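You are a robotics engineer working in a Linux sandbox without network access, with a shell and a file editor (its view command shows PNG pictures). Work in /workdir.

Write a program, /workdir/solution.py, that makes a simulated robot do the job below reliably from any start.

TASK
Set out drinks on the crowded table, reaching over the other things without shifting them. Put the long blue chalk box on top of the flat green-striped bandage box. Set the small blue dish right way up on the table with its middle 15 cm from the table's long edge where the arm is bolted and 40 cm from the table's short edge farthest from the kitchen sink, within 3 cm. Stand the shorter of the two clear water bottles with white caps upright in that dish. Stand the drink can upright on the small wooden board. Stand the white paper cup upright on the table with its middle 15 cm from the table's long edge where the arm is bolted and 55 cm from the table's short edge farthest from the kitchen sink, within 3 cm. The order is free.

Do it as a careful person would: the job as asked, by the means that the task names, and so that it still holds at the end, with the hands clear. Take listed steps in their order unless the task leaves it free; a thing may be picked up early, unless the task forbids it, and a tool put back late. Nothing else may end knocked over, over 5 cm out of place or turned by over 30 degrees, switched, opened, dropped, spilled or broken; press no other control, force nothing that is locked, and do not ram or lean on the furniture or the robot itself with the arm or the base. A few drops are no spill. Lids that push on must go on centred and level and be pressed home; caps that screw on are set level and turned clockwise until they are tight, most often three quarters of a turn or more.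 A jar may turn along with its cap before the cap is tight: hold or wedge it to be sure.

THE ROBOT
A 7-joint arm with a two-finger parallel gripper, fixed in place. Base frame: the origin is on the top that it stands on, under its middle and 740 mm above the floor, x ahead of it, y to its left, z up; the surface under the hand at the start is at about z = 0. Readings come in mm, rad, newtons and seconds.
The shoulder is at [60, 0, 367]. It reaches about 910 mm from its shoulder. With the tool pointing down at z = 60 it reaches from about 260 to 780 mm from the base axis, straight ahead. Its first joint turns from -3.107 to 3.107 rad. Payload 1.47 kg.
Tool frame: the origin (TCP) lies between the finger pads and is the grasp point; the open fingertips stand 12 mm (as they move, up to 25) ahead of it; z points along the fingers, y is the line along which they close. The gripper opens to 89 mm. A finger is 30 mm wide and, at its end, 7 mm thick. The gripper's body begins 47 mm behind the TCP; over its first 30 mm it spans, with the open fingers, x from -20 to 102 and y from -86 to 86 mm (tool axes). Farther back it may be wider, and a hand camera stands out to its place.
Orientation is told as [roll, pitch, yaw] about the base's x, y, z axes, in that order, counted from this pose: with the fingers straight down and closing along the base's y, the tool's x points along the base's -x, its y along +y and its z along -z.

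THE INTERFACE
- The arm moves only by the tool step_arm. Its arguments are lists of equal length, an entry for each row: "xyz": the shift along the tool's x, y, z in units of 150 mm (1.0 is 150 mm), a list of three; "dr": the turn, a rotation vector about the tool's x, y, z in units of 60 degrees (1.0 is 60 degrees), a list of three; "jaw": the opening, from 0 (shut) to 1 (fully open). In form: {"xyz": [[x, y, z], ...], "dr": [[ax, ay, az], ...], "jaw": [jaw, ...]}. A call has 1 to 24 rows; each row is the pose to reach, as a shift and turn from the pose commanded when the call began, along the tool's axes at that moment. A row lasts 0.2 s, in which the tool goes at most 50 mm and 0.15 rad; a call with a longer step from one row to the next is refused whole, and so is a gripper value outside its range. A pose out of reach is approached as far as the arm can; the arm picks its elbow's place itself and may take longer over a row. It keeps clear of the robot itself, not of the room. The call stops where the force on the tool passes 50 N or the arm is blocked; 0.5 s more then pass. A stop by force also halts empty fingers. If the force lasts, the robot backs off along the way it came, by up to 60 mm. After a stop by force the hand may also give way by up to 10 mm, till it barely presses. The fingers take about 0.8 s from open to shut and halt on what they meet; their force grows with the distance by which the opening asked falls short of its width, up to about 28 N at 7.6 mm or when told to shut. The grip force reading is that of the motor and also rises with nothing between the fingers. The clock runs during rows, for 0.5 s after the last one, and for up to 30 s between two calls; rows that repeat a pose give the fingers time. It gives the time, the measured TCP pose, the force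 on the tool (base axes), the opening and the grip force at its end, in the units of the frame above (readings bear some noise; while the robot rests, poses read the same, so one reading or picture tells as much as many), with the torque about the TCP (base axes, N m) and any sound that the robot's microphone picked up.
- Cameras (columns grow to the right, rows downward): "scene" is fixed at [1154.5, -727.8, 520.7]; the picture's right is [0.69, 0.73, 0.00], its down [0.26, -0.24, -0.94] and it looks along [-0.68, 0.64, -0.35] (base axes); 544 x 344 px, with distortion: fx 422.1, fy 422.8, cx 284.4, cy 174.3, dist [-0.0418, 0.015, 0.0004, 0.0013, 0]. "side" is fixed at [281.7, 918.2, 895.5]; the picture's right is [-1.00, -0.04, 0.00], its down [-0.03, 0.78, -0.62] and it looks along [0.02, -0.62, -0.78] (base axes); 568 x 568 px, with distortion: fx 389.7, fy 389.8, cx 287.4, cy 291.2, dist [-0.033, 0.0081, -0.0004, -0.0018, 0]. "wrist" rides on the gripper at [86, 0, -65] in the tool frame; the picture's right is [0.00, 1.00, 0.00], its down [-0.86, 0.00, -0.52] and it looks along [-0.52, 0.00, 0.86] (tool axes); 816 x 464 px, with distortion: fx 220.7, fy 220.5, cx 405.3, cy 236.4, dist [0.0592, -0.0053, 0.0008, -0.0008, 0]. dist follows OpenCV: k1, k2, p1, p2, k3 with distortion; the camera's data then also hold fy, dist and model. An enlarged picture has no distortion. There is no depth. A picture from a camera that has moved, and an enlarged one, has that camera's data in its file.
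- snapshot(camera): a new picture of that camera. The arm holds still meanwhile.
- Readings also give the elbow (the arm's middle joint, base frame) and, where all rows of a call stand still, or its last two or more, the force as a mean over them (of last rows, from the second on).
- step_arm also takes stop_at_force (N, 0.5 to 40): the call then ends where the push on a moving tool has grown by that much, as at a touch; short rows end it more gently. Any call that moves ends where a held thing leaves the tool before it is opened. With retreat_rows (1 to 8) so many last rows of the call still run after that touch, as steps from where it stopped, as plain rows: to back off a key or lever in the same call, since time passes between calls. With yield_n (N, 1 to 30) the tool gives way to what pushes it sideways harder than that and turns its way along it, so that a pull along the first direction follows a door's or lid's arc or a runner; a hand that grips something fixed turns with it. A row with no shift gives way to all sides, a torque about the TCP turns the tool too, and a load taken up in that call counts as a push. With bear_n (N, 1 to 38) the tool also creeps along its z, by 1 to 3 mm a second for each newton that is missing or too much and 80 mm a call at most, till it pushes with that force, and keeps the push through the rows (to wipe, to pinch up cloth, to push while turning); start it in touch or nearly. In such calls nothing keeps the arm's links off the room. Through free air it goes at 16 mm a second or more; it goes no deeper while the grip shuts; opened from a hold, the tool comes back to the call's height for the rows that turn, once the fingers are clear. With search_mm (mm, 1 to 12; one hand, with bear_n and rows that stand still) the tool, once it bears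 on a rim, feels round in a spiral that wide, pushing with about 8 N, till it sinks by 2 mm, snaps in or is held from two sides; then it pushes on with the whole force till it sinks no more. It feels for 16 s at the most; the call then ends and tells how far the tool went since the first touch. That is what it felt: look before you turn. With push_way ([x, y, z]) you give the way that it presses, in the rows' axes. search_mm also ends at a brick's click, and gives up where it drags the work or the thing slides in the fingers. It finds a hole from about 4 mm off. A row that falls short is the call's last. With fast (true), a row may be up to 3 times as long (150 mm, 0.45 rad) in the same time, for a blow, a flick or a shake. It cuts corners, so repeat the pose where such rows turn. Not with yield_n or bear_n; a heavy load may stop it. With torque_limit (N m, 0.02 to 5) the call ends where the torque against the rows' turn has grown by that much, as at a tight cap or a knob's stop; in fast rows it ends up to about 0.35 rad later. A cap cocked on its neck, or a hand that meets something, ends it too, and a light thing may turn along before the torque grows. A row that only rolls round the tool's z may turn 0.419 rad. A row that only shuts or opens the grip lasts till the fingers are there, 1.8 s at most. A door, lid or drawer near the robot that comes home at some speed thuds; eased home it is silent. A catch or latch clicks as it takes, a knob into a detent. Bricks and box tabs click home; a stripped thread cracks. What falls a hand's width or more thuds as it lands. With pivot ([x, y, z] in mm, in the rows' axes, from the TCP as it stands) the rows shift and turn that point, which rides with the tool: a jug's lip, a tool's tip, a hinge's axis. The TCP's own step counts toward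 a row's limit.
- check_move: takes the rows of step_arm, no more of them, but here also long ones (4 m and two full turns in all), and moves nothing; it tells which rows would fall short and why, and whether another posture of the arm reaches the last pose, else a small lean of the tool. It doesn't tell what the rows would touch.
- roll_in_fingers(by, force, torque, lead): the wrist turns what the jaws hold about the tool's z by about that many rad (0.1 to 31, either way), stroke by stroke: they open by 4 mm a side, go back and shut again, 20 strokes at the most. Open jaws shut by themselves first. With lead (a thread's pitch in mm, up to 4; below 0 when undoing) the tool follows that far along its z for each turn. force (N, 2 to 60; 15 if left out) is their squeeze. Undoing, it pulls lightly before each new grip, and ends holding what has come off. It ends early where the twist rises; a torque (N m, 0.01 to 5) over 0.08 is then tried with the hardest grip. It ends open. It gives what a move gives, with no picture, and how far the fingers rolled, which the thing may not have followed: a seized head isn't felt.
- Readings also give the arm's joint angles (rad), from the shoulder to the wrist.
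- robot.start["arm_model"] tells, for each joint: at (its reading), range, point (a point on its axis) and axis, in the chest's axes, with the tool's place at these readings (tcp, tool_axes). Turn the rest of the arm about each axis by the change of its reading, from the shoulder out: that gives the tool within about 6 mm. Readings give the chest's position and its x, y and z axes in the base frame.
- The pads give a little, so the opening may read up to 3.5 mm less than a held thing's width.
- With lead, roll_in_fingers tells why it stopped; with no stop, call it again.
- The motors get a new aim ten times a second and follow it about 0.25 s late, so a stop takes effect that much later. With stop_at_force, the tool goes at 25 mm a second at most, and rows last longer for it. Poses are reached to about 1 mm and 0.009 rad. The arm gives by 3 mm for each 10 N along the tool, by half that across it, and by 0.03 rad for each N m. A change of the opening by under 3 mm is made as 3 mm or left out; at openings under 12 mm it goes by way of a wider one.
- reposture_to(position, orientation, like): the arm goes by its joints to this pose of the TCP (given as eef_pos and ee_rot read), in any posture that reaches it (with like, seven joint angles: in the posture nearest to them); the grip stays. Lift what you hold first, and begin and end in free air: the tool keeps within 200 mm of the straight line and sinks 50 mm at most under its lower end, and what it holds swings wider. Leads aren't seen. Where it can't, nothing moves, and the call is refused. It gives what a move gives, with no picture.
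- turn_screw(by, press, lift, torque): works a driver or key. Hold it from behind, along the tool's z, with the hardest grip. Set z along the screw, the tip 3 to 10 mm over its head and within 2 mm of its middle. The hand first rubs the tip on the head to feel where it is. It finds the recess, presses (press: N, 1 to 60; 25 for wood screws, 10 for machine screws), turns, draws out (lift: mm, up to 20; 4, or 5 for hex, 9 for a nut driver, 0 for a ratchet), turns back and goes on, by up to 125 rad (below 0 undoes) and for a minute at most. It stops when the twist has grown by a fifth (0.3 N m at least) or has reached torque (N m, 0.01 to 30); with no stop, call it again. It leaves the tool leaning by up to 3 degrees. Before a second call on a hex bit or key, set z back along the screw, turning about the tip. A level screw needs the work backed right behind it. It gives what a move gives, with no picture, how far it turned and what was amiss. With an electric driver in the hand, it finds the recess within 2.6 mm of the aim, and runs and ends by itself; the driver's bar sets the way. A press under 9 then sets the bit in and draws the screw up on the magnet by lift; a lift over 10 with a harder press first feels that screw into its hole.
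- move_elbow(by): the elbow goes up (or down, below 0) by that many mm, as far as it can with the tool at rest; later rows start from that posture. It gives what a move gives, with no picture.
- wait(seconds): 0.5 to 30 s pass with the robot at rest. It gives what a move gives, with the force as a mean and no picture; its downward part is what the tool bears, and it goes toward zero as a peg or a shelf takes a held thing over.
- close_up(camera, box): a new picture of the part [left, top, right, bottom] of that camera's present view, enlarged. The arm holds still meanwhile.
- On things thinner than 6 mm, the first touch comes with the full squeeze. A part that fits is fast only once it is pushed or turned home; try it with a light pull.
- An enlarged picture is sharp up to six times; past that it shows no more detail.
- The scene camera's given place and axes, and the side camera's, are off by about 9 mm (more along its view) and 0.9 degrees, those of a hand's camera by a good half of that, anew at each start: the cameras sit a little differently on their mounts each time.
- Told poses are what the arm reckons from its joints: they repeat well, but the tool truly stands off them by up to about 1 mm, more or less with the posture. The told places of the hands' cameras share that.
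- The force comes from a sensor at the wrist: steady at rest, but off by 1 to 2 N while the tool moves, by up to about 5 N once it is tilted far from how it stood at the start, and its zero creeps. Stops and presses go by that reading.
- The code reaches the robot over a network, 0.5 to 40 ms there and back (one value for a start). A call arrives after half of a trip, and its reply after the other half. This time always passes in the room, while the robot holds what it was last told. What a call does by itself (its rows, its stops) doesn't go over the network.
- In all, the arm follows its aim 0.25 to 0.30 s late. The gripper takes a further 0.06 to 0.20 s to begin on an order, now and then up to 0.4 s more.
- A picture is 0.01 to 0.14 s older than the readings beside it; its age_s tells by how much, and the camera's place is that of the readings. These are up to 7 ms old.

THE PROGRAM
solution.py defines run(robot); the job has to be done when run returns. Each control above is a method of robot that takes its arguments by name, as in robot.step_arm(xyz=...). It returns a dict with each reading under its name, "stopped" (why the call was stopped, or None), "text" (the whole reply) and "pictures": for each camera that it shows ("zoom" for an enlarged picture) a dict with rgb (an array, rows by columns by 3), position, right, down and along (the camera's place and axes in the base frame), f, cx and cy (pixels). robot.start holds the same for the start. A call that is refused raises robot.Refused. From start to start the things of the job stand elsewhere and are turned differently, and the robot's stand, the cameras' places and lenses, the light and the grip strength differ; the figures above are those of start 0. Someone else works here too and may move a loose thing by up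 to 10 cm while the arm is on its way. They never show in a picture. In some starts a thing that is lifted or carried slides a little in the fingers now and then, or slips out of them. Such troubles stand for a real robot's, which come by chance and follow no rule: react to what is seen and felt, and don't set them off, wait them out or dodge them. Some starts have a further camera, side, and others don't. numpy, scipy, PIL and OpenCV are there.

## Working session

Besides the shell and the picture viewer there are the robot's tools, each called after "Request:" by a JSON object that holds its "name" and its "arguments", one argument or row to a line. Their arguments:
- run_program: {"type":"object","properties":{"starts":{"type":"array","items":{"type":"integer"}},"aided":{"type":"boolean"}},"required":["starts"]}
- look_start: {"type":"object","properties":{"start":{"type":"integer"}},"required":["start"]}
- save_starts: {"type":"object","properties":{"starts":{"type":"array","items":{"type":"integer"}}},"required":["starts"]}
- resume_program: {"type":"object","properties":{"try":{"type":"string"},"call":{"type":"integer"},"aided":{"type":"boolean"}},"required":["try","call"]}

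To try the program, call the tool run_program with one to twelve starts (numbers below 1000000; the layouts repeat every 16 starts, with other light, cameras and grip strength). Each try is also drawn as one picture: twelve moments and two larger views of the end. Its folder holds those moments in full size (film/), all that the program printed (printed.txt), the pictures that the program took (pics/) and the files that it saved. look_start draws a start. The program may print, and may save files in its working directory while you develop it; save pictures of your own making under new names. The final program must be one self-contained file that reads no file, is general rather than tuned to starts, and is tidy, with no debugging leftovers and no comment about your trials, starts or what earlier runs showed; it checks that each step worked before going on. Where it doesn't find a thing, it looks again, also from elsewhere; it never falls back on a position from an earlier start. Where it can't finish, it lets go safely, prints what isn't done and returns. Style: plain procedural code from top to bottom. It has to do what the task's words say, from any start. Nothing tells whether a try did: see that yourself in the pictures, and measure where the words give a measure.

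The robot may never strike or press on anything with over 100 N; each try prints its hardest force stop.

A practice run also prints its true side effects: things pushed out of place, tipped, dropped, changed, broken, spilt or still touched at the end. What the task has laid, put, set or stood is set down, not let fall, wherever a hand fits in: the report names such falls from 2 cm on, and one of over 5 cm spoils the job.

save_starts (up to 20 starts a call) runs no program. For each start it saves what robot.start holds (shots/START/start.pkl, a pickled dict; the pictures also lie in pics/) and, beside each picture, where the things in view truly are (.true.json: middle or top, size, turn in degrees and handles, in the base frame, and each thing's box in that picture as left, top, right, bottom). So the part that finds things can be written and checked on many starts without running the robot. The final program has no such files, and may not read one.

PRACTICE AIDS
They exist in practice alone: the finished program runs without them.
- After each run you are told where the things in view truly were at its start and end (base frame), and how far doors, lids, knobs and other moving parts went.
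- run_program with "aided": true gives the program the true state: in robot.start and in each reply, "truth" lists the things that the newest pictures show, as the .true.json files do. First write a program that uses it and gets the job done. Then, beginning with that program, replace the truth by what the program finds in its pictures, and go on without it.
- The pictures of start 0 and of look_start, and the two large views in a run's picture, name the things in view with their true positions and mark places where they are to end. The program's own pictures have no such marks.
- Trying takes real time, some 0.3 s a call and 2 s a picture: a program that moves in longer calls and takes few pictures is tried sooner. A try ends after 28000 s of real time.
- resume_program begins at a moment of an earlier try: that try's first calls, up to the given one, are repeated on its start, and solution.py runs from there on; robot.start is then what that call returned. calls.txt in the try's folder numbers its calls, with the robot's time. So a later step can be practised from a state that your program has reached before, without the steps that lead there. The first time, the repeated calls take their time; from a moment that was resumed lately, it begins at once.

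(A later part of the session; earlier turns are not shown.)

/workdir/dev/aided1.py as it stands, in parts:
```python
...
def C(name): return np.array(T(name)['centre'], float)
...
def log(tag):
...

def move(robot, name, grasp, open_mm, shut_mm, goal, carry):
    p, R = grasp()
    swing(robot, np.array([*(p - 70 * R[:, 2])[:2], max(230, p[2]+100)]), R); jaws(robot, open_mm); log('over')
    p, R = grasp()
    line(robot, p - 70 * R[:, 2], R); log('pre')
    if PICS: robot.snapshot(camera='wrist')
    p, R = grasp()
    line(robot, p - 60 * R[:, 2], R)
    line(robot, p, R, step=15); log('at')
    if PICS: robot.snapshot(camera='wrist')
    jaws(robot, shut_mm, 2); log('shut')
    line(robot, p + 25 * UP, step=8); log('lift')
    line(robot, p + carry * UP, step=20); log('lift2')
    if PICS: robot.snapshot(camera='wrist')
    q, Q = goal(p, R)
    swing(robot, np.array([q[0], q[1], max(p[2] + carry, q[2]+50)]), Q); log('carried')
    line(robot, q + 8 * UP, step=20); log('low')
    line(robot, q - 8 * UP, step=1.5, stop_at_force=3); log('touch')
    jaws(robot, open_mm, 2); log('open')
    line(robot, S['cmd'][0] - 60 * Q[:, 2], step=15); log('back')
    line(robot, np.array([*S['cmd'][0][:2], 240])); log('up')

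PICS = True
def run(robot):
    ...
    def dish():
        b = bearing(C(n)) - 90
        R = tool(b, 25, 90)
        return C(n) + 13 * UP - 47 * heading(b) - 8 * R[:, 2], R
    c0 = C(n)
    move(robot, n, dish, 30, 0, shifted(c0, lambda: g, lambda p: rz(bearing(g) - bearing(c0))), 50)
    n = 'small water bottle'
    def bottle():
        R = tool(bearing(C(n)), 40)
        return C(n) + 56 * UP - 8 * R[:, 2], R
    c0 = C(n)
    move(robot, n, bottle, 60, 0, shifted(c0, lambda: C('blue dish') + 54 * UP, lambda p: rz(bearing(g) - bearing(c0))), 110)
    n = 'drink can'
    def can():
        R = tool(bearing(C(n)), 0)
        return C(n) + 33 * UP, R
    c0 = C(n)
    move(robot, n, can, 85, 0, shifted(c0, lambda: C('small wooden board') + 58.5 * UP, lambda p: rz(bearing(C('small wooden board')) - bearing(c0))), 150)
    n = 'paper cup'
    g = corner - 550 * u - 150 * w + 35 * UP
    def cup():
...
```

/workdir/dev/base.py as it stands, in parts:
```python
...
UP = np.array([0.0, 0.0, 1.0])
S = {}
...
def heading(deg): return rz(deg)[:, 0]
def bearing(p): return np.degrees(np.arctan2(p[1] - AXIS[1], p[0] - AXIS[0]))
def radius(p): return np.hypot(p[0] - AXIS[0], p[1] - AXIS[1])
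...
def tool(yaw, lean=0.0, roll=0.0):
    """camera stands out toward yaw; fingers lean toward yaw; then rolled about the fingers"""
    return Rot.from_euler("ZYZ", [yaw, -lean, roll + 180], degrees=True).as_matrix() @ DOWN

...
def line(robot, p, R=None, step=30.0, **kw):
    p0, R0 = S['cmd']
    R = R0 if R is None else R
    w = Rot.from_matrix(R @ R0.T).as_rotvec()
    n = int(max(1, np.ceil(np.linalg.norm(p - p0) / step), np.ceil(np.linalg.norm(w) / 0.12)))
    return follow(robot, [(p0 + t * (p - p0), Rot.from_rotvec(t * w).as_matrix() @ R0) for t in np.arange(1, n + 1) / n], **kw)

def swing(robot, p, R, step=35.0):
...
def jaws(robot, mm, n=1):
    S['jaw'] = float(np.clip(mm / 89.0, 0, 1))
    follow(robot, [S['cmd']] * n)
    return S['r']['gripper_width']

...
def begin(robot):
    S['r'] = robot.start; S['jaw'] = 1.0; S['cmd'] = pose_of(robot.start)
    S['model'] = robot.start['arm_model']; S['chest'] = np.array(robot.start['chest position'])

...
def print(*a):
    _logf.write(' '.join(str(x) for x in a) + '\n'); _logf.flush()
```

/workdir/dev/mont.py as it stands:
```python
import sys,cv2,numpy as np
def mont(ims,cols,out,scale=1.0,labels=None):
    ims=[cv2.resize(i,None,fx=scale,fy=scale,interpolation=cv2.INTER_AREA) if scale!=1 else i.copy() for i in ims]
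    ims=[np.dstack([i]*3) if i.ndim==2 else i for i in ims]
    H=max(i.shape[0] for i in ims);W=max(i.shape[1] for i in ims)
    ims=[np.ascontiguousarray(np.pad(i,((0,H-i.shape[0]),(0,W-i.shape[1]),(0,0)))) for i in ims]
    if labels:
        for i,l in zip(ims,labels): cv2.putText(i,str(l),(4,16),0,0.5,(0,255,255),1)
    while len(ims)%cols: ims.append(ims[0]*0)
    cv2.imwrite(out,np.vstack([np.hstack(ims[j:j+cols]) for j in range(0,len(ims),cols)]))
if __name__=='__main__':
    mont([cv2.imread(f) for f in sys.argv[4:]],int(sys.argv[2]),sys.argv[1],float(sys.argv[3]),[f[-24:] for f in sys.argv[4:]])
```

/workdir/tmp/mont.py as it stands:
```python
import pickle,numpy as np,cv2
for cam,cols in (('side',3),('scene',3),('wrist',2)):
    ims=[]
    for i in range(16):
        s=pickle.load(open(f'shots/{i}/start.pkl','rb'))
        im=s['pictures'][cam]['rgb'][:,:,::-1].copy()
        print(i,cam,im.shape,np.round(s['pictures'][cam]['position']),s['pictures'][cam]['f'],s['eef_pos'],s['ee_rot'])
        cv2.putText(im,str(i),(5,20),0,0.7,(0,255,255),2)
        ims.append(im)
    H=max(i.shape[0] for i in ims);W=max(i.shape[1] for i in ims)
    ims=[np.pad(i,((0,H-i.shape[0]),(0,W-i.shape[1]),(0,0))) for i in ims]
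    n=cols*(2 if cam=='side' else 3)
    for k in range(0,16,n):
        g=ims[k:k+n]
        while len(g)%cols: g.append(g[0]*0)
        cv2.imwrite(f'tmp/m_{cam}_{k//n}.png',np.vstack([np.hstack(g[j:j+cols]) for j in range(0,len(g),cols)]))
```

Request:
{"name": "run_program", "arguments": {
  "starts": [0],
  "aided": true
}}

```text
start 0: the program crashed; ended at 0 s after 0 calls; force stops 0; side effects: blue box doesn't lie flat; picture: runs/005_start0/film.png
truly, at the start (base frame, mm): blue chalk box middle [491.0, 172.0, 43.0], turned 43.0 degrees; bandage box middle [661.0, 355.0, 31.0], turned 33.0 degrees; blue dish middle [549.0, 240.0, 24.0], turned 45.0 degrees; bare table strip top [120.0, 120.0, 0.0], turned 45.0 degrees; small water bottle middle [769.0, 328.0, 63.0], turned -5.0 degrees; drink can middle [322.0, 25.0, 53.0], turned 104.0 degrees; small wooden board middle [509.0, 195.0, 6.0], turned 45.0 degrees; paper cup middle [756.0, -130.0, 80.0], turned 18.0 degrees; marker cap middle [384.0, -217.0, 72.0], turned -24.0 degrees; flashlight switch middle [503.0, -256.0, 60.0], slid to -0.0 (shut 0.0, open 7.0); vitamin bottle cap middle [582.0, -155.0, 71.0], turned 150.0 degrees; flashlight middle [514.0, -259.0, 47.0], turned 146.0 degrees; wrist strap middle [532.0, -258.0, 44.0]; green cup middle [441.0, -157.0, 29.0], turned -139.0 degrees; flashlight tail cap middle [474.0, -316.0, 45.0], turned 146.0 degrees; green marker middle [372.0, -253.0, 47.0], turned -24.0 degrees
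truly, at the end (base frame, mm): blue chalk box middle [491.0, 172.0, 43.0], turned 43.0 degrees; bandage box middle [661.0, 355.0, 31.0], turned 33.0 degrees; blue dish middle [549.0, 240.0, 24.0], turned 45.0 degrees; bare table strip top [120.0, 120.0, 0.0], turned 45.0 degrees; small water bottle middle [769.0, 328.0, 63.0], turned -5.0 degrees; drink can middle [322.0, 25.0, 53.0], turned 104.0 degrees; small wooden board middle [509.0, 195.0, 6.0], turned 45.0 degrees; paper cup middle [756.0, -130.0, 80.0], turned 18.0 degrees; marker cap middle [384.0, -217.0, 72.0], turned -24.0 degrees; flashlight switch middle [503.0, -256.0, 60.0], slid to -0.0 (shut 0.0, open 7.0); vitamin bottle cap middle [582.0, -155.0, 71.0], turned 150.0 degrees; flashlight middle [514.0, -259.0, 47.0], turned 146.0 degrees; wrist strap middle [532.0, -258.0, 44.0]; green cup middle [441.0, -157.0, 29.0], turned -139.0 degrees; flashlight tail cap middle [474.0, -316.0, 45.0], turned 146.0 degrees; green marker middle [372.0, -253.0, 47.0], turned -24.0 degrees
truly, parts that move: flashlight switch slides from 0 (shut) to 7 (open) mm: -0 at the start, -0 to -0 on the way, -0 at the end
Traceback (most recent call last):
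  File "solution.py", line 144, in run
    home(robot, polar(420, a - 25, 320), tool(a - 25, 20)); log('home')
    ~~~~^^^^^^^^^^^^^^^^^^^^^^^^^^^^^^^^^^^^^^^^^^^^^^^^^^
  File "solution.py", line 88, in home
    q, e = posture(p, R)
           ~~~~~~~^^^^^^
  File "solution.py", line 77, in posture
    lo, hi = np.array(S['model']['range']).T
                      ~^^^^^^^^^
KeyError: 'model'
```

```bash
cd /workdir; sed 's/ q \[.*//' runs/005_start0/log.txt
```

```text
   0.0 start    tcp [477.0, -198.7, 321.5] err [0. 0. 0.] w 88.8 ff 0.1 F [0.0, 0.0, 0.0]
              blue chalk box ([491.0, 172.0, 43.0], 43.0, 16, [11.0, 76.0])
              bandage box ([661.0, 355.0, 31.0], 33.0, 0, [20.0, 41.0])
              blue dish ([549.0, 240.0, 24.0], 45.0, 0, [11.0, 37.0])
              small water bottle ([769.0, 328.0, 63.0], -5.0, 0, [0.0, 126.0])
              drink can ([322.0, 25.0, 53.0], 104.0, 0, [0.0, 106.0])
              small wooden board ([509.0, 195.0, 6.0], 45.0, 0, [0.0, 11.0])
              paper cup ([756.0, -130.0, 80.0], 18.0, 0, [45.0, 115.0])
```

```bash
cd /workdir; sed -i "s/    S\['r'\] = robot.start; S\['jaw'\] = 1.0; S\['cmd'\] = pose_of(robot.start)/    begin(robot)/" dev/aided1.py; cat dev/base.py dev/aided1.py > solution.py
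```

```text
(no output)
```

Request:
{"name": "run_program", "arguments": {
  "starts": [0],
  "aided": true
}}

```text
start 0: the program ran to its end; ended at 109 s after 86 calls; force stops 0; side effects: drink can tipped; picture: runs/006_start0/film.png
truly, at the start (base frame, mm): blue chalk box middle [491.0, 172.0, 43.0], turned 43.0 degrees; bandage box middle [661.0, 355.0, 31.0], turned 33.0 degrees; blue dish middle [549.0, 240.0, 24.0], turned 45.0 degrees; bare table strip top [120.0, 120.0, 0.0], turned 45.0 degrees; small water bottle middle [769.0, 328.0, 63.0], turned -5.0 degrees; drink can middle [322.0, 25.0, 53.0], turned 104.0 degrees; small wooden board middle [509.0, 195.0, 6.0], turned 45.0 degrees; paper cup middle [756.0, -130.0, 80.0], turned 18.0 degrees; marker cap middle [384.0, -217.0, 72.0], turned -24.0 degrees; flashlight switch middle [503.0, -256.0, 60.0], slid to -0.0 (shut 0.0, open 7.0); vitamin bottle cap middle [582.0, -155.0, 71.0], turned 150.0 degrees; flashlight middle [514.0, -259.0, 47.0], turned 146.0 degrees; wrist strap middle [532.0, -258.0, 44.0]; green cup middle [441.0, -157.0, 29.0], turned -139.0 degrees; flashlight tail cap middle [474.0, -316.0, 45.0], turned 146.0 degrees; green marker middle [372.0, -253.0, 47.0], turned -24.0 degrees
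truly, at the end (base frame, mm): blue chalk box middle [628.0, 312.0, 60.0], turned 28.0 degrees; bandage box middle [661.0, 355.0, 31.0], turned 33.0 degrees; blue dish middle [532.0, 261.0, 24.0], turned 42.0 degrees; bare table strip top [120.0, 120.0, 0.0], turned 45.0 degrees; small water bottle middle [769.0, 328.0, 63.0], turned -5.0 degrees; drink can middle [458.0, 189.0, 38.0], turned 126.0 degrees; small wooden board middle [509.0, 195.0, 6.0], turned 45.0 degrees; paper cup middle [756.0, -130.0, 80.0], turned 18.0 degrees; tub lid middle [190.0, -182.0, 44.0], turned 45.0 degrees; clear tub middle [190.0, -182.0, 23.0], turned 45.0 degrees; low grey mug middle [503.0, 6.0, 32.0], turned 70.0 degrees; green cup middle [441.0, -157.0, 29.0], turned -139.0 degrees; marker cap middle [384.0, -217.0, 72.0], turned -24.0 degrees; green cup middle [596.0, 55.0, 29.0], turned 100.0 degrees; berry drink bottle middle [134.0, -262.0, 65.0], turned 25.0 degrees; berry drink bottle cap middle [134.0, -262.0, 123.0], turned 25.0 degrees
truly, parts that move: flashlight switch slides from 0 (shut) to 7 (open) mm: -0 at the start, -0 to -0 on the way, -0 at the end; large glasses case lid turns from 0 (shut) to 108 (open) degrees: -0 at the start, -0 to -0 on the way, -0 at the end; red tin lid turns from 0 (shut) to 108 (open) degrees: -0 at the start, -0 to -0 on the way, -0 at the end; thick catalog cover turns from 0 (shut) to 175 (open) degrees: -0 at the start, -0 to -0 on the way, -0 at the end; phone lid turns from 0 (shut) to 155 (open) degrees: -0 at the start, -0 to -0 on the way, -0 at the end
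```

```bash
cd /workdir; sed 's/ q \[.*//; s/ err \[[^]]*\]//; s/\.0\b//g' runs/006_start0/log.txt
```

```text
   0 start    tcp [477, -198.7, 321.5] w 88.8 ff 0.1 F [0, 0, 0]
              blue chalk box ([491, 172, 43], 43, 16, [11, 76])
              bandage box ([661, 355, 31], 33, 0, [20, 41])
              blue dish ([549, 240, 24], 45, 0, [11, 37])
              small water bottle ([769, 328, 63], -5, 0, [0, 126])
              drink can ([322, 25, 53], 104, 0, [0, 106])
              small wooden board ([509, 195, 6], 45, 0, [0, 11])
              paper cup ([756, -130, 80], 18, 0, [45, 115])
   like [ 0.35 -0.38 -0.    2.56  0.    0.61 -0.  ] 0 got [ 0.32 -0.38  0.03  2.56  0.02  0.62 -0.01]
   3.9 home     tcp [454.7, 143.4, 320] w 88.8 ff 0.1 F [0, -0.1, 0]
   6.6 over     tcp [454.6, 138.3, 229.7] w 54.7 ff 0.1 F [0.2, -0.3, 0]
   8 pre      tcp [454.5, 138.7, 110.5] w 54.7 ff 0 F [0.3, -0.2, 0.3]
  10.1 at       tcp [484.8, 166.1, 53.9] w 54.7 ff 0.1 F [-0.1, 0.1, 0]
  11.7 shut     tcp [484.6, 166.2, 54] w 26 ff 27.8 F [0, 0, -0.1]
              blue chalk box ([490, 172, 43], 43, 15, [11, 76])
              blue dish ([549, 240, 24], 44, 0, [11, 37])
  13.1 lift     tcp [484.7, 165.8, 79.4] w 26 ff 28 F [0.3, 0.1, -0.4]
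              blue chalk box ([490, 172, 69], 43, 15, [37, 101])
              blue dish ([549, 241, 24], 44, 0, [11, 37])
  14.3 lift2    tcp [484.8, 166.4, 124] w 26 ff 27.7 F [0.1, -0.1, -0.6]
              blue chalk box ([490, 173, 113], 43, 15, [81, 146])
   !! stopped None [0.1, -0.3, -0.6] [3.058, -1.539, -1.588, 1.25, 1.384, -1.206, -2.553]
  17.4 carried  tcp [621, 303.2, 124.3] w 26 ff 28.2 F [0.1, -0.3, -0.6]
              blue chalk box ([625, 307, 108], 36, 5, [85, 130])
   !! stopped None [-0.2, -0.1, -0.8] [3.06, -1.567, -1.552, 1.243, 1.347, -1.234, -2.555]
  18.2 low      tcp [621.7, 302.5, 124.2] w 26 ff 27.8 F [-0.2, -0.1, -0.8]
              blue chalk box ([626, 307, 108], 35, 5, [85, 130])
   !! stopped None [-0.1, -0.3, -0.4] [3.058, -1.569, -1.555, 1.243, 1.346, -1.23, -2.557]
  19.3 touch    tcp [622.3, 301.9, 122.5] w 26 ff 28 F [-0.1, -0.3, -0.4]
              blue chalk box ([626, 306, 106], 35, 5, [83, 129])
  20.7 open     tcp [622.3, 301.8, 122.5] w 55.2 ff 0.1 F [0, -0.3, 0.3]
              blue chalk box ([625, 309, 60], 29, 1, [41, 79])
  22.3 back     tcp [605.2, 290.9, 178.1] w 55.2 ff 0.1 F [-0.2, 0.2, 0.2]
  23.4 up       tcp [605.2, 290.5, 239.3] w 55.2 ff 0.1 F [-0.1, 0.1, 0.4]
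   !! stopped None [0.1, 0, 0.1] [3.058, -1.337, -1.532, 1.265, 1.548, -1.382, -2.527]
  25.5 over     tcp [596.9, 293, 238] w 30 ff 0.1 F [0, 0.3, -0.1]
   !! stopped None [0.4, -0.1, 0.1] [3.061, -1.337, -1.536, 1.262, 1.548, -1.391, -2.519]
  26.2 pre      tcp [596.2, 291.3, 237] w 30 ff 0 F [0.4, -0.1, 0.1]
   !! stopped None [0.2, 0.1, 0.2] [3.058, -1.335, -1.543, 1.281, 1.539, -1.389, -2.496]
   !! stopped None [0.4, 0.3, 0.2] [3.058, -1.339, -1.548, 1.281, 1.539, -1.393, -2.489]
  27.8 at       tcp [594.7, 288.9, 231.9] w 30 ff 0.1 F [0.4, 0.3, 0.2]
  29.2 shut     tcp [594.7, 288.9, 231.9] w 0 ff 22 F [0, 0.5, 0.2]
  34.4 lift     tcp [526.1, 285.9, 69] w 0 ff 22 F [0.4, 0, 0.5]
  35.3 lift2    tcp [526.4, 285.2, 94.3] w 0 ff 22.3 F [0.1, 0.1, 0.5]
   !! stopped None [0.1, 0.3, 0.1] [3.06, -1.688, -1.6, 1.908, 1.175, -1.649, -1.991]
  36.7 carried  tcp [428.4, 306.5, 93.6] w 0 ff 21.8 F [0.1, 0.3, 0.1]
   !! stopped None [0.1, 0, 0.3] [3.061, -1.684, -1.693, 2.119, 1.155, -1.656, -1.759]
  38.1 low      tcp [366.6, 300.5, 73] w 0 ff 21.9 F [0.1, 0, 0.3]
   !! stopped None [0.2, 0.1, 0.5] [3.06, -1.7, -1.723, 2.187, 1.127, -1.658, -1.689]
  41.9 touch    tcp [346.9, 297.7, 63.5] w 0 ff 21.9 F [0.2, 0.1, 0.5]
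  43.2 open     tcp [347, 297.7, 63.5] w 30 ff 0 F [0.2, 0.3, 0.5]
   !! stopped None [0.2, 0, 0.4] [3.065, -1.691, -1.709, 2.192, 1.143, -1.667, -1.684]
  44 back     tcp [345.4, 298.8, 70.2] w 30 ff 0 F [0.2, 0, 0.4]
  45.8 up       tcp [345.9, 297.5, 240.5] w 30 ff 0.1 F [0.5, -0.1, -0.3]
   !! stopped None [0.1, 0.2, 0.4] [3.06, -1.354, -1.562, 1.391, 1.323, -1.253, -2.25]
  49.6 over     tcp [623.7, 326.2, 232.1] w 60.1 ff 0 F [0, 0, 0.2]
   !! stopped None [0.1, 0.2, 0.2] [3.061, -1.37, -1.576, 1.346, 1.311, -1.215, -2.274]
  50.4 pre      tcp [640.2, 321.9, 222.9] w 60.1 ff 0 F [0.1, 0.2, 0.2]
   !! stopped None [0, 0.1, 0.1] [3.065, -1.396, -1.56, 1.318, 1.283, -1.215, -2.292]
   !! stopped None [0, 0.3, 0.3] [3.06, -1.4, -1.562, 1.323, 1.278, -1.208, -2.286]
  52 at       tcp [650.2, 318.7, 217.1] w 60.1 ff 0.1 F [0, 0.3, 0.3]
  53.5 shut     tcp [650.3, 318.4, 217.2] w 0 ff 22.3 F [0.4, 0.1, 0.5]
   !! stopped None [0.3, 0.3, 0.3] [3.056, -1.4, -1.566, 1.328, 1.271, -1.204, -2.283]
  54.3 lift     tcp [652, 316.9, 216.2] w 0 ff 22.7 F [0.3, 0.3, 0.3]
   !! stopped None [0.1, 0.1, 0] [3.058, -1.4, -1.567, 1.319, 1.272, -1.201, -2.292]
  55.1 lift2    tcp [653.3, 316.5, 216.2] w 0 ff 23 F [0.1, 0.1, 0]
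  56.6 carried  tcp [545.2, 237.3, 236.1] w 0 ff 22.7 F [0, -0.2, 0.4]
  58.2 low      tcp [544.9, 237.5, 148.3] w 0 ff 22.2 F [0.2, -0.1, 0.5]
  61 touch    tcp [545.3, 237.6, 132.3] w 0 ff 22.1 F [0.4, 0, 0.6]
  62.5 open     tcp [545.3, 237.6, 132.3] w 60.1 ff 0.1 F [0.3, 0, 0.4]
  63.9 back     tcp [518.8, 209.6, 178.4] w 60.1 ff 0 F [0.6, 0, 0.5]
  65 up       tcp [518.4, 209.7, 240.4] w 60.1 ff 0.2 F [0, -0.4, 0.2]
  68.6 over     tcp [320.2, 26.7, 231] w 85.3 ff 0.1 F [-0.1, 0.1, 0.1]
  69.8 pre      tcp [320.6, 26.5, 156.8] w 85.3 ff 0 F [0.4, -0.1, 0.7]
  71.9 at       tcp [320.4, 27.1, 86.1] w 85.3 ff 0.1 F [0, -0.1, 0.4]
  74 shut     tcp [320.4, 26.7, 86.6] w 52.4 ff 27.4 F [-0.1, -0.5, 0.3]
              drink can ([322, 27, 53], 104, 0, [0, 106])
  75.4 lift     tcp [320.6, 26.3, 111.2] w 52.4 ff 27.9 F [0, -0.2, -1.9]
              drink can ([322, 27, 78], 104, 0, [25, 131])
  77.4 lift2    tcp [320.3, 26.3, 236.2] w 52.4 ff 27.9 F [0.6, -0.4, -2]
              drink can ([322, 27, 203], 104, 0, [150, 256])
  79.8 carried  tcp [508.7, 195.7, 236.2] w 52.4 ff 28.2 F [-0.1, -0.3, -2]
              drink can ([510, 197, 202], 122, 0, [149, 255])
  81.7 low      tcp [508.6, 195.8, 106.4] w 52.4 ff 27.4 F [0, -0.7, 0.7]
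              blue chalk box ([624, 309, 60], 28, 1, [41, 79])
              blue dish ([526, 216, 53], 23, 69, [-4, 110])
              drink can ([509, 197, 73], 122, 0, [20, 126])
   !! stopped stopped in row 3: the force on the tool changed by as much as was asked; the commanded pose now lies on the row's line, as far along as the tool got [0.1, 0, -1.1] [2.883, -1.347, -1.827, 1.55, 1.81, -1.328, -2.316]
  82.9 touch    tcp [508.4, 195.9, 106.6] w 52.4 ff 27.6 F [0.1, 0, -1.1]
              blue dish ([526, 217, 53], 24, 68, [-4, 110])
  84.2 open     tcp [508.4, 195.9, 106.6] w 84.8 ff 0.1 F [0.3, -0.1, 0.9]
              blue chalk box ([628, 312, 60], 28, 1, [41, 78])
              blue dish ([532, 261, 24], 42, 0, [11, 37])
              drink can ([458, 189, 38], 126, 90, [5, 70])
  85.6 back     tcp [508.7, 195.8, 166.9] w 84.8 ff 0 F [0.1, 0, 0.2]
  86.8 up       tcp [508.1, 195.4, 240] w 84.8 ff 0 F [0.2, 0, 0.3]
   !! stopped None [0, 0.3, 0.1] [2.929, -1.354, -1.667, 0.485, 1.689, -1.475, -2.85]
  90.4 over     tcp [687.2, -11.2, 231.5] w 88.8 ff 0 F [0, 0, 0.3]
   !! stopped None [0.1, -0.1, 0.2] [2.972, -1.388, -1.649, 0.33, 1.648, -1.45, -2.929]
  91.7 pre      tcp [693.4, -33.7, 219.9] w 88.8 ff 0.1 F [0.1, -0.1, 0.2]
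   !! stopped None [0.5, -0.6, 0.1] [2.882, -1.398, -1.616, 0.489, 1.604, -1.435, -2.841]
   !! stopped None [0.3, 0.1, -0.1] [2.875, -1.407, -1.613, 0.483, 1.602, -1.422, -2.843]
  93.4 at       tcp [698.6, -48.7, 207.1] w 88.8 ff 0 F [0.3, 0.1, -0.1]
  94.8 shut     tcp [698.8, -48.8, 206] w 73.6 ff 0 F [0.4, -0.1, 0.1]
   !! stopped None [0, -0.4, 0] [2.868, -1.41, -1.613, 0.492, 1.6, -1.419, -2.841]
  95.6 lift     tcp [698.7, -50.1, 204.1] w 73.6 ff 0 F [0, -0.4, 0]
   !! stopped None [0.4, 0, 0.2] [2.864, -1.412, -1.611, 0.494, 1.6, -1.417, -2.843]
  96.3 lift2    tcp [698.9, -51.9, 203.9] w 73.6 ff 0.1 F [0.4, 0, 0.2]
 101.9 carried  tcp [196.5, 153.9, 215.1] w 73.6 ff 0.1 F [0.1, -0.2, 0.2]
   !! stopped None [0.4, -0.2, 0.3] [0.035, -0.049, 0.881, 2.953, 3.046, 0.126, -2.971]
 104.9 low      tcp [197.2, 153.9, 86.6] w 73.6 ff 0 F [0.4, -0.2, 0.3]
   !! stopped None [0, -0.1, 0.3] [0.019, -0.04, 0.881, 2.951, 3.063, 0.129, -3.002]
 106.1 touch    tcp [197.1, 153.7, 85.5] w 73.6 ff 0.1 F [0, -0.1, 0.3]
 107.2 open     tcp [196.6, 152.9, 85.3] w 88.8 ff 0 F [0.4, -0.2, 0.2]
   !! stopped None [0.2, -0.1, 0.2] [0.024, -0.044, 0.881, 2.955, 3.058, 0.129, -2.991]
 108 back     tcp [196.6, 152.9, 85.3] w 88.8 ff 0.1 F [0.2, -0.1, 0.2]
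   !! stopped None [0.1, 0.2, 0.4] [0.024, -0.044, 0.881, 2.955, 3.058, 0.129, -2.991]
 108.8 up       tcp [196.6, 152.9, 85.3] w 88.8 ff 0 F [0.1, 0.2, 0.4]
```

```bash
cd /workdir; grep -o '^ *[0-9.]* [a-z0-9]* .* q \[.*' runs/006_start0/log.txt | sed 's/tcp.* q/q/' | head -9; python3 dev/mont.py tmp/a.png 2 0.8 runs/006_start0/pics/00[5-9]*.png runs/006_start0/pics/01*.png runs/006_start0/film/01*.png
```

```text
   0.0 start    q [-0.48, -0.02, 0.04, 2.08, 0.0, 1.08, 2.7]
   3.9 home     q [0.32, -0.38, 0.03, 2.56, 0.02, 0.62, -0.01]
   6.6 over     q [1.29, -0.36, -0.95, 2.8, 0.69, -0.04, -1.16]
   8.0 pre      q [2.23, -0.78, -1.98, 2.76, 0.5, -0.56, -1.32]
  10.1 at       q [2.47, -1.01, -2.18, 2.57, 0.44, -0.67, -1.36]
  11.7 shut     q [2.47, -1.01, -2.18, 2.57, 0.44, -0.67, -1.36]
  13.1 lift     q [2.44, -0.91, -2.12, 2.6, 0.5, -0.62, -1.34]
  14.3 lift2    q [2.36, -0.72, -2.0, 2.65, 0.59, -0.49, -1.29]
  17.4 carried  q [3.06, -1.54, -1.59, 1.25, 1.38, -1.21, -2.55]
```

View /workdir/tmp/a.png

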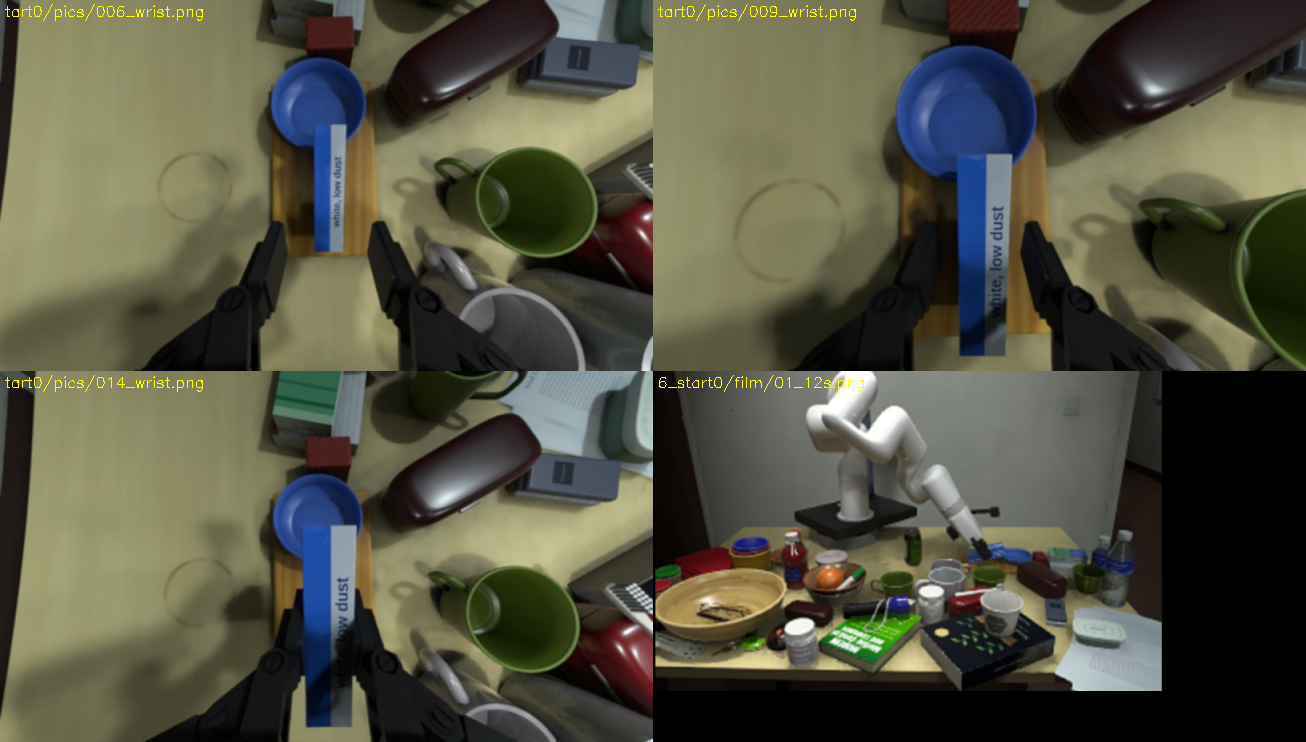

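```bash
cd /workdir; python3 - <<'E'
s=open('dev/aided1.py').read()
i=s.index('def move(');j=s.index('PICS = True')
s=s[:i]+'''def planar(p, R):
    side = heading(bearing(p) + 90)
    z = R[:, 2] - side * (side @ R[:, 2]); z /= np.linalg.norm(z)
    return Rot.align_vectors([z], [R[:, 2]])[0].as_matrix() @ R

def move(robot, name, grasp, open_mm, shut_mm, goal, carry):
    p, R = grasp()
    o = np.array([*(p - 70 * R[:, 2])[:2], max(200, p[2]+100)])
    swing(robot, o, planar(o, R)); jaws(robot, open_mm); log('over')
    line(robot, p - 70 * R[:, 2]); log('pre')
    line(robot, p - 60 * R[:, 2], R)
    if PICS: robot.close_up(camera='wrist', box=[204, 0, 612, 330])
    line(robot, p, R, step=15); log('at')
    jaws(robot, shut_mm, 2); log('shut')
    for h in (10, 25, 45, carry):
        line(robot, p + h * UP, step=10); log('lift')
    if PICS: robot.snapshot(camera='wrist')
    if S['r']['gripper_width'] < 0.5 or S['r']['finger_force'] < 1:
        print('LOST'); jaws(robot, open_mm); line(robot, np.array([*S['cmd'][0][:2], 200])); return
    line(robot, S['cmd'][0], planar(*S['cmd']))
    q, Q = goal(p, R)
    swing(robot, np.array([q[0], q[1], max(p[2] + carry, q[2]+50)]), planar(q, Q)); log('carried')
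    line(robot, q + 8 * UP, Q, step=20); log('low')
    line(robot, q - 8 * UP, step=1.5, stop_at_force=3); log('touch')
    jaws(robot, open_mm, 2); log('open')
    line(robot, S['cmd'][0] + 60 * UP, step=15); log('back')
    line(robot, np.array([*S['cmd'][0][:2], 200]), tool(bearing(S['cmd'][0]), 15)); log('up')

'''+s[j:]
s=s.replace("""b = bearing(C(n)) - 90
        R = tool(b, 25, 90)""","""b = bearing(C(n))
        R = tool(b, 25, 90)""")
s=s.replace("R = tool(bearing(C(n)), 40)","R = tool(bearing(C(n)), 22 if radius(C(n)) < 795 else 35)")
s=s.replace("bearing(c0))), 110)\n    n = 'drink","bearing(c0))), 100)\n    n = 'drink")
open('dev/aided1.py','w').write(s)
E
cat dev/base.py dev/aided1.py > solution.py
cat > dev/sl.sh <<'E'
sed 's/ q \[.*//; s/ err \[[^]]*\]//; s/\.0\b//g; s/the force on the tool changed by as much as was asked; the commanded pose now lies on the row.s line, as far along as the tool got/touch/' $1 | awk '{ if ($0 ~ /^       /) {sub(/^ +/,""); printf " | %s", $0} else printf "\n%s", $0 }' | sed 's/, / /g; s/blue chalk //; s/small water //; s/blue //; s/drink //; s/paper //'
E
```

```text
(no output)
```

Request:
{"name": "run_program", "arguments": {
  "starts": [0],
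  "aided": true
}}

```text
start 0: the program ran to its end; ended at 124 s after 92 calls; force stops 0; side effects: paper cup tipped; paper cup was dropped, not set down; paper cup was let fall 15 cm into its place; picture: runs/007_start0/film.png
truly, at the start (base frame, mm): blue chalk box middle [491.0, 172.0, 43.0], turned 43.0 degrees; bandage box middle [661.0, 355.0, 31.0], turned 33.0 degrees; blue dish middle [549.0, 240.0, 24.0], turned 45.0 degrees; bare table strip top [120.0, 120.0, 0.0], turned 45.0 degrees; small water bottle middle [769.0, 328.0, 63.0], turned -5.0 degrees; drink can middle [322.0, 25.0, 53.0], turned 104.0 degrees; small wooden board middle [509.0, 195.0, 6.0], turned 45.0 degrees; paper cup middle [756.0, -130.0, 80.0], turned 18.0 degrees; marker cap middle [384.0, -217.0, 72.0], turned -24.0 degrees; flashlight switch middle [503.0, -256.0, 60.0], slid to -0.0 (shut 0.0, open 7.0); vitamin bottle cap middle [582.0, -155.0, 71.0], turned 150.0 degrees; flashlight middle [514.0, -259.0, 47.0], turned 146.0 degrees; wrist strap middle [532.0, -258.0, 44.0]; green cup middle [441.0, -157.0, 29.0], turned -139.0 degrees; flashlight tail cap middle [474.0, -316.0, 45.0], turned 146.0 degrees; green marker middle [372.0, -253.0, 47.0], turned -24.0 degrees
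truly, at the end (base frame, mm): blue chalk box middle [660.0, 355.0, 59.0], turned 33.0 degrees; bandage box middle [660.0, 355.0, 31.0], turned 33.0 degrees; blue dish middle [305.0, 262.0, 13.0], turned 66.0 degrees; bare table strip top [120.0, 120.0, 0.0], turned 45.0 degrees; small water bottle middle [768.0, 330.0, 63.0], turned -2.0 degrees; drink can middle [509.0, 196.0, 64.0], turned 122.0 degrees; small wooden board middle [509.0, 195.0, 6.0], turned 45.0 degrees; paper cup middle [210.0, 230.0, 34.0], turned 27.0 degrees; low grey mug middle [503.0, 6.0, 32.0], turned 70.0 degrees; tub lid middle [190.0, -182.0, 44.0], turned 45.0 degrees; clear tub middle [190.0, -182.0, 23.0], turned 45.0 degrees; green cup middle [441.0, -157.0, 29.0], turned -139.0 degrees; green cup middle [596.0, 55.0, 29.0], turned 100.0 degrees; marker cap middle [384.0, -217.0, 72.0], turned -24.0 degrees; red wooden block middle [609.0, 281.0, 21.0], turned 45.0 degrees; white mug middle [549.0, -95.0, 42.0], turned -128.0 degrees
truly, parts that move: flashlight switch slides from 0 (shut) to 7 (open) mm: -0 at the start, -0 to -0 on the way, -0 at the end; large glasses case lid turns from 0 (shut) to 108 (open) degrees: -0 at the start, -0 to -0 on the way, -0 at the end; red tin lid turns from 0 (shut) to 108 (open) degrees: -0 at the start, -0 to -0 on the way, -0 at the end; thick catalog cover turns from 0 (shut) to 175 (open) degrees: -0 at the start, -0 to -0 on the way, -0 at the end; phone lid turns from 0 (shut) to 155 (open) degrees: -0 at the start, -0 to -0 on the way, -0 at the end
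```

```bash
cd /workdir; sh dev/sl.sh runs/007_start0/log.txt
```

```text
   0 start    tcp [477 -198.7 321.5] w 88.8 ff 0.1 F [0 0 0] | box ([491 172 43] 43 16 [11 76]) | bandage box ([661 355 31] 33 0 [20 41]) | dish ([549 240 24] 45 0 [11 37]) | bottle ([769 328 63] -5 0 [0 126]) | can ([322 25 53] 104 0 [0 106]) | small wooden board ([509 195 6] 45 0 [0 11]) | cup ([756 -130 80] 18 0 [45 115])
   like [ 0.35 -0.38 -0.    2.56  0.    0.61 -0.  ] 0 got [ 0.36 -0.38 -0.    2.56 -0.01  0.61  0.01]
   3.9 home     tcp [454.7 143.8 320.2] w 88.8 ff 0.1 F [0 -0.2 0.2]
   6.4 over     tcp [454.7 138.9 200.1] w 54.7 ff 0.1 F [0.4 -0.2 0.2]
   7.6 pre      tcp [455.1 138.6 110.8] w 54.7 ff 0.2 F [0.2 0.3 0.4]
   9.9 at       tcp [485.3 166.3 54] w 54.7 ff 0 F [-0.2 -0.6 0.2]
  11.5 shut     tcp [485.1 166.4 54.1] w 26 ff 28.3 F [0 -0.3 0.5] | box ([490 172 43] 44 16 [11 76]) | dish ([549 240 24] 44 0 [11 37])
  12.2 lift     tcp [484.5 166.3 63.5] w 26 ff 27.9 F [0.3 -0.1 -0.5] | box ([490 172 53] 44 15 [20 85]) | dish ([549 241 24] 44 0 [11 37])
  13.2 lift     tcp [484.9 166.2 79.8] w 26 ff 27.8 F [0.1 -0.1 -0.7] | box ([490 172 69] 44 16 [37 101])
  14.2 lift     tcp [484.6 166.3 98.6] w 26 ff 27.7 F [0.1 0 -0.6] | box ([490 172 88] 44 15 [56 120])
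  15.3 lift     tcp [484.7 165.8 123.6] w 26 ff 27.8 F [0 -0.2 -0.7] | box ([490 172 113] 44 15 [80 145])
  18.5 carried  tcp [656.8 352.5 124.6] w 26 ff 27.9 F [0 -0.3 -0.5] | box ([660 356 106] 33 2 [86 126])
  19.8 low      tcp [656.4 352.3 80] w 26 ff 28 F [-0.2 0.2 -0.6] | box ([659 356 62] 33 2 [42 82])
   !! stopped stopped in row 5: touch [0.4 0 0.8] [0.639 0.92 -0.117 1.55 0.283 0.335 -0.239]
  21.3 touch    tcp [657.6 352.6 78.8] w 26 ff 27.9 F [0.4 0 0.8] | box ([660 356 61] 33 2 [41 80]) | bandage box ([660 355 31] 33 0 [20 41])
  22.7 open     tcp [656.8 352 78.8] w 55.2 ff 0 F [0.1 -0.4 0.2] | box ([660 355 59] 33 0 [41 77])
  24.2 back     tcp [656.7 352.8 138.7] w 55.2 ff 0 F [0.2 0.2 0.1]
  25.5 up       tcp [657.2 352.6 200.3] w 55.2 ff 0.1 F [0.1 -0.2 0.4]
  29.8 over     tcp [476.5 205.4 200.4] w 30 ff 0 F [0.1 -0.1 0.1]
  31.2 pre      tcp [476.8 205.2 108.3] w 30 ff 0 F [0.1 0.3 0.3]
  33.3 at       tcp [503.8 218.4 45.1] w 30 ff 0 F [0.1 0.2 0.4]
  34.7 shut     tcp [503.8 218.4 44.7] w 6.4 ff 27.9 F [0 0 0.6] | dish ([549 242 30] 46 7 [10 49])
  35.5 lift     tcp [503.2 218.1 54.4] w 6.4 ff 27.5 F [0 0 -0.2] | dish ([549 242 39] 46 6 [20 59])
  36.4 lift     tcp [503.5 218.1 69.5] w 6.4 ff 27.8 F [0.4 0.3 -0.1] | dish ([549 242 55] 46 7 [35 74])
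  37.4 lift     tcp [503.1 217.6 89.7] w 6.4 ff 27.6 F [0.3 0.1 -0.2] | dish ([549 242 75] 46 7 [55 94])
  38.2 lift     tcp [503.3 217.6 94.7] w 6.4 ff 27.9 F [0 0.1 -0.3] | dish ([549 242 80] 46 7 [60 99])
  41.1 carried  tcp [268.6 223.7 94.8] w 6.4 ff 27.5 F [-0.1 0.1 -0.3] | dish ([303 262 80] 67 7 [60 99])
  42.3 low      tcp [269.1 223.2 41] w 6.4 ff 27.1 F [0.1 -0.2 0] | dish ([304 261 26] 67 6 [6 45])
   !! stopped stopped in row 9: touch [0.1 -0.1 1.3] [0.799 0.677 0.023 2.948 0.021 -0.918 -1.595]
  44.7 touch    tcp [269.8 223.4 31.2] w 6.4 ff 27.8 F [0.1 -0.1 1.3] | dish ([304 262 16] 67 7 [-3 36])
  46.1 open     tcp [269.8 223.4 31.2] w 30 ff 0.1 F [0.2 0.1 0.4] | dish ([305 262 13] 66 0 [0 26])
  47.5 back     tcp [269 222.5 90.3] w 30 ff 0 F [0.3 0.1 0.3]
  50.8 up       tcp [269 223.1 199.9] w 30 ff 0 F [0.2 -0.1 0.2]
  55.9 over     tcp [742 315.5 226.3] w 60.1 ff 0 F [0.3 0 0.2]
  56.9 pre      tcp [742 315.6 191] w 60.1 ff 0 F [0 0.3 0.4]
  59.3 at       tcp [766.2 326.6 126.8] w 60.1 ff 0 F [0.3 0 0.8]
  60.6 shut     tcp [766 326.5 126.3] w 30 ff 27.6 F [0 -0.1 0.9] | bottle ([769 329 63] -5 0 [0 126])
  61.5 lift     tcp [765.5 326.4 135.8] w 30 ff 27.9 F [0 0 -0.3] | bottle ([769 329 73] -5 0 [10 136])
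  62.5 lift     tcp [765.7 326.4 150.5] w 30 ff 27.6 F [0.1 0.1 -1.2] | bottle ([769 329 87] -5 0 [24 150])
   !! stopped stopped in row 2: the held thing left the tool; the commanded pose is now the measured one [0.3 0.1 0.4] [0.236 1.066 0.353 1.035 -0.428 0.714 0.195]
  63.7 lift     tcp [766.3 326.7 171.8] w 0 ff 21.1 F [0.3 0.1 0.4] | bottle ([768 330 63] -2 1 [0 126])
  65.7 lift     tcp [766.1 326.8 227] w 0 ff 21 F [0.4 -0.3 0.4] | bottle ([768 330 63] -2 0 [0 126])
LOST
  74.5 over     tcp [322.2 25 200.5] w 85.3 ff 0 F [0.2 -0.2 0.2]
  75.5 pre      tcp [321.7 25 155.3] w 85.3 ff 0.1 F [0.3 -0.3 0.2]
  77.7 at       tcp [322.5 24.9 86] w 85.3 ff 0 F [0.3 -0.2 0.5]
  79.8 shut     tcp [322.2 24.9 85.8] w 52.4 ff 27.8 F [-0.3 0.2 0.4]
  80.5 lift     tcp [321.5 24.7 95.4] w 52.4 ff 28.2 F [0 0.1 -1.8] | can ([322 25 63] 104 0 [10 116])
  81.5 lift     tcp [321.7 24.5 110.7] w 52.4 ff 27.3 F [0.1 0 -1.5] | can ([322 25 78] 104 0 [25 131])
  82.5 lift     tcp [322.3 24.8 130.5] w 52.4 ff 27.3 F [0.2 0.2 -1.7] | can ([322 25 98] 104 0 [45 151])
  85.2 lift     tcp [321.7 24.8 235.9] w 52.4 ff 27.8 F [0.1 0.1 -1.8] | can ([322 25 203] 104 0 [150 256])
  88.2 carried  tcp [508.9 194.2 235.7] w 52.4 ff 27.7 F [-0.2 -0.1 -2.1] | can ([509 195 203] 122 0 [150 256])
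  90.2 low      tcp [509.1 194.8 105.1] w 52.4 ff 27.5 F [0.3 -0.3 -1.7] | can ([509 196 72] 122 0 [19 126])
   !! stopped stopped in row 8: touch [0.3 -0.3 -1.9] [-0.075 0.527 0.471 2.147 -0.443 0.562 0.314]
  92.2 touch    tcp [509 194.8 97.1] w 52.4 ff 27.6 F [0.3 -0.3 -1.9] | can ([509 196 64] 122 0 [11 118])
  93.6 open     tcp [509 194.8 97.1] w 84.8 ff 0.1 F [0.5 -0.1 0.2] | can ([509 196 64] 122 0 [11 117])
  95 back     tcp [509.3 194.6 157] w 84.8 ff 0.1 F [0.5 0.2 0.3]
  96.1 up       tcp [509.2 194.2 199.9] w 84.8 ff 0.1 F [0.5 -0.2 0.1]
 100.3 over     tcp [733 -125.5 204.9] w 88.8 ff 0 F [0.2 -0.3 0.4]
 101.4 pre      tcp [733.5 -125.2 169.6] w 88.8 ff 0.1 F [0.4 -0.2 0.3]
 103.9 at       tcp [757.5 -129.3 105.8] w 88.8 ff 0 F [0.1 0 0.3]
 105.2 shut     tcp [756.9 -128.6 105.5] w 74.3 ff 2 F [0.7 0 2] | cup ([757 -128 80] 17 0 [45 115])
 106 lift     tcp [756.4 -129 114] w 74.3 ff 0.7 F [0.1 0.1 -0.3] | cup ([756 -128 89] 17 0 [54 123])
 107 lift     tcp [756.4 -129 129.6] w 74.3 ff 1.5 F [0.6 0 0.3] | cup ([756 -128 104] 17 0 [69 139])
 108 lift     tcp [757 -129.2 149.6] w 74.3 ff 1.3 F [0.6 -0.3 -0.1] | cup ([757 -128 124] 17 0 [89 159])
 109.9 lift     tcp [757.1 -128.8 215.2] w 74.3 ff 1 F [0.6 0.3 -0.1] | cup ([757 -128 190] 17 0 [155 224])
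   !! stopped None [0.6 -0.4 0.2] [1.642 -2.014 -1.194 3.164 -1.454 1.775 0.792]
 118 carried  tcp [227.8 167.6 215.4] w 74.3 ff 1.8 F [0.6 -0.4 0.2] | cup ([227 168 186] 71 2 [150 223])
   !! stopped None [0.6 -0.4 0.4] [1.646 -2.019 -1.213 3.164 -1.475 1.782 0.792]
 118.8 low      tcp [228.6 168.4 213.4] w 74.3 ff 1.2 F [0.6 -0.4 0.4] | cup ([228 169 184] 71 2 [148 221])
   !! stopped None [0.6 -0.2 0.1] [1.648 -2.019 -1.248 3.164 -1.503 1.789 0.796]
 120.3 touch    tcp [228.1 169 208.5] w 74.3 ff 0.9 F [0.6 -0.2 0.1] | cup ([227 169 180] 71 2 [143 216])
 121.7 open     tcp [228.3 168.7 208.4] w 88.8 ff 0.1 F [0.6 0 0.4] | cup ([210 230 34] 27 81 [-28 95])
 123 back     tcp [228.8 169 268.8] w 88.8 ff 0 F [0.2 -0.9 0.3]
 124.2 up       tcp [228.9 168.7 199.6] w 88.8 ff 0 F [0.6 -0.3 0.6]
```

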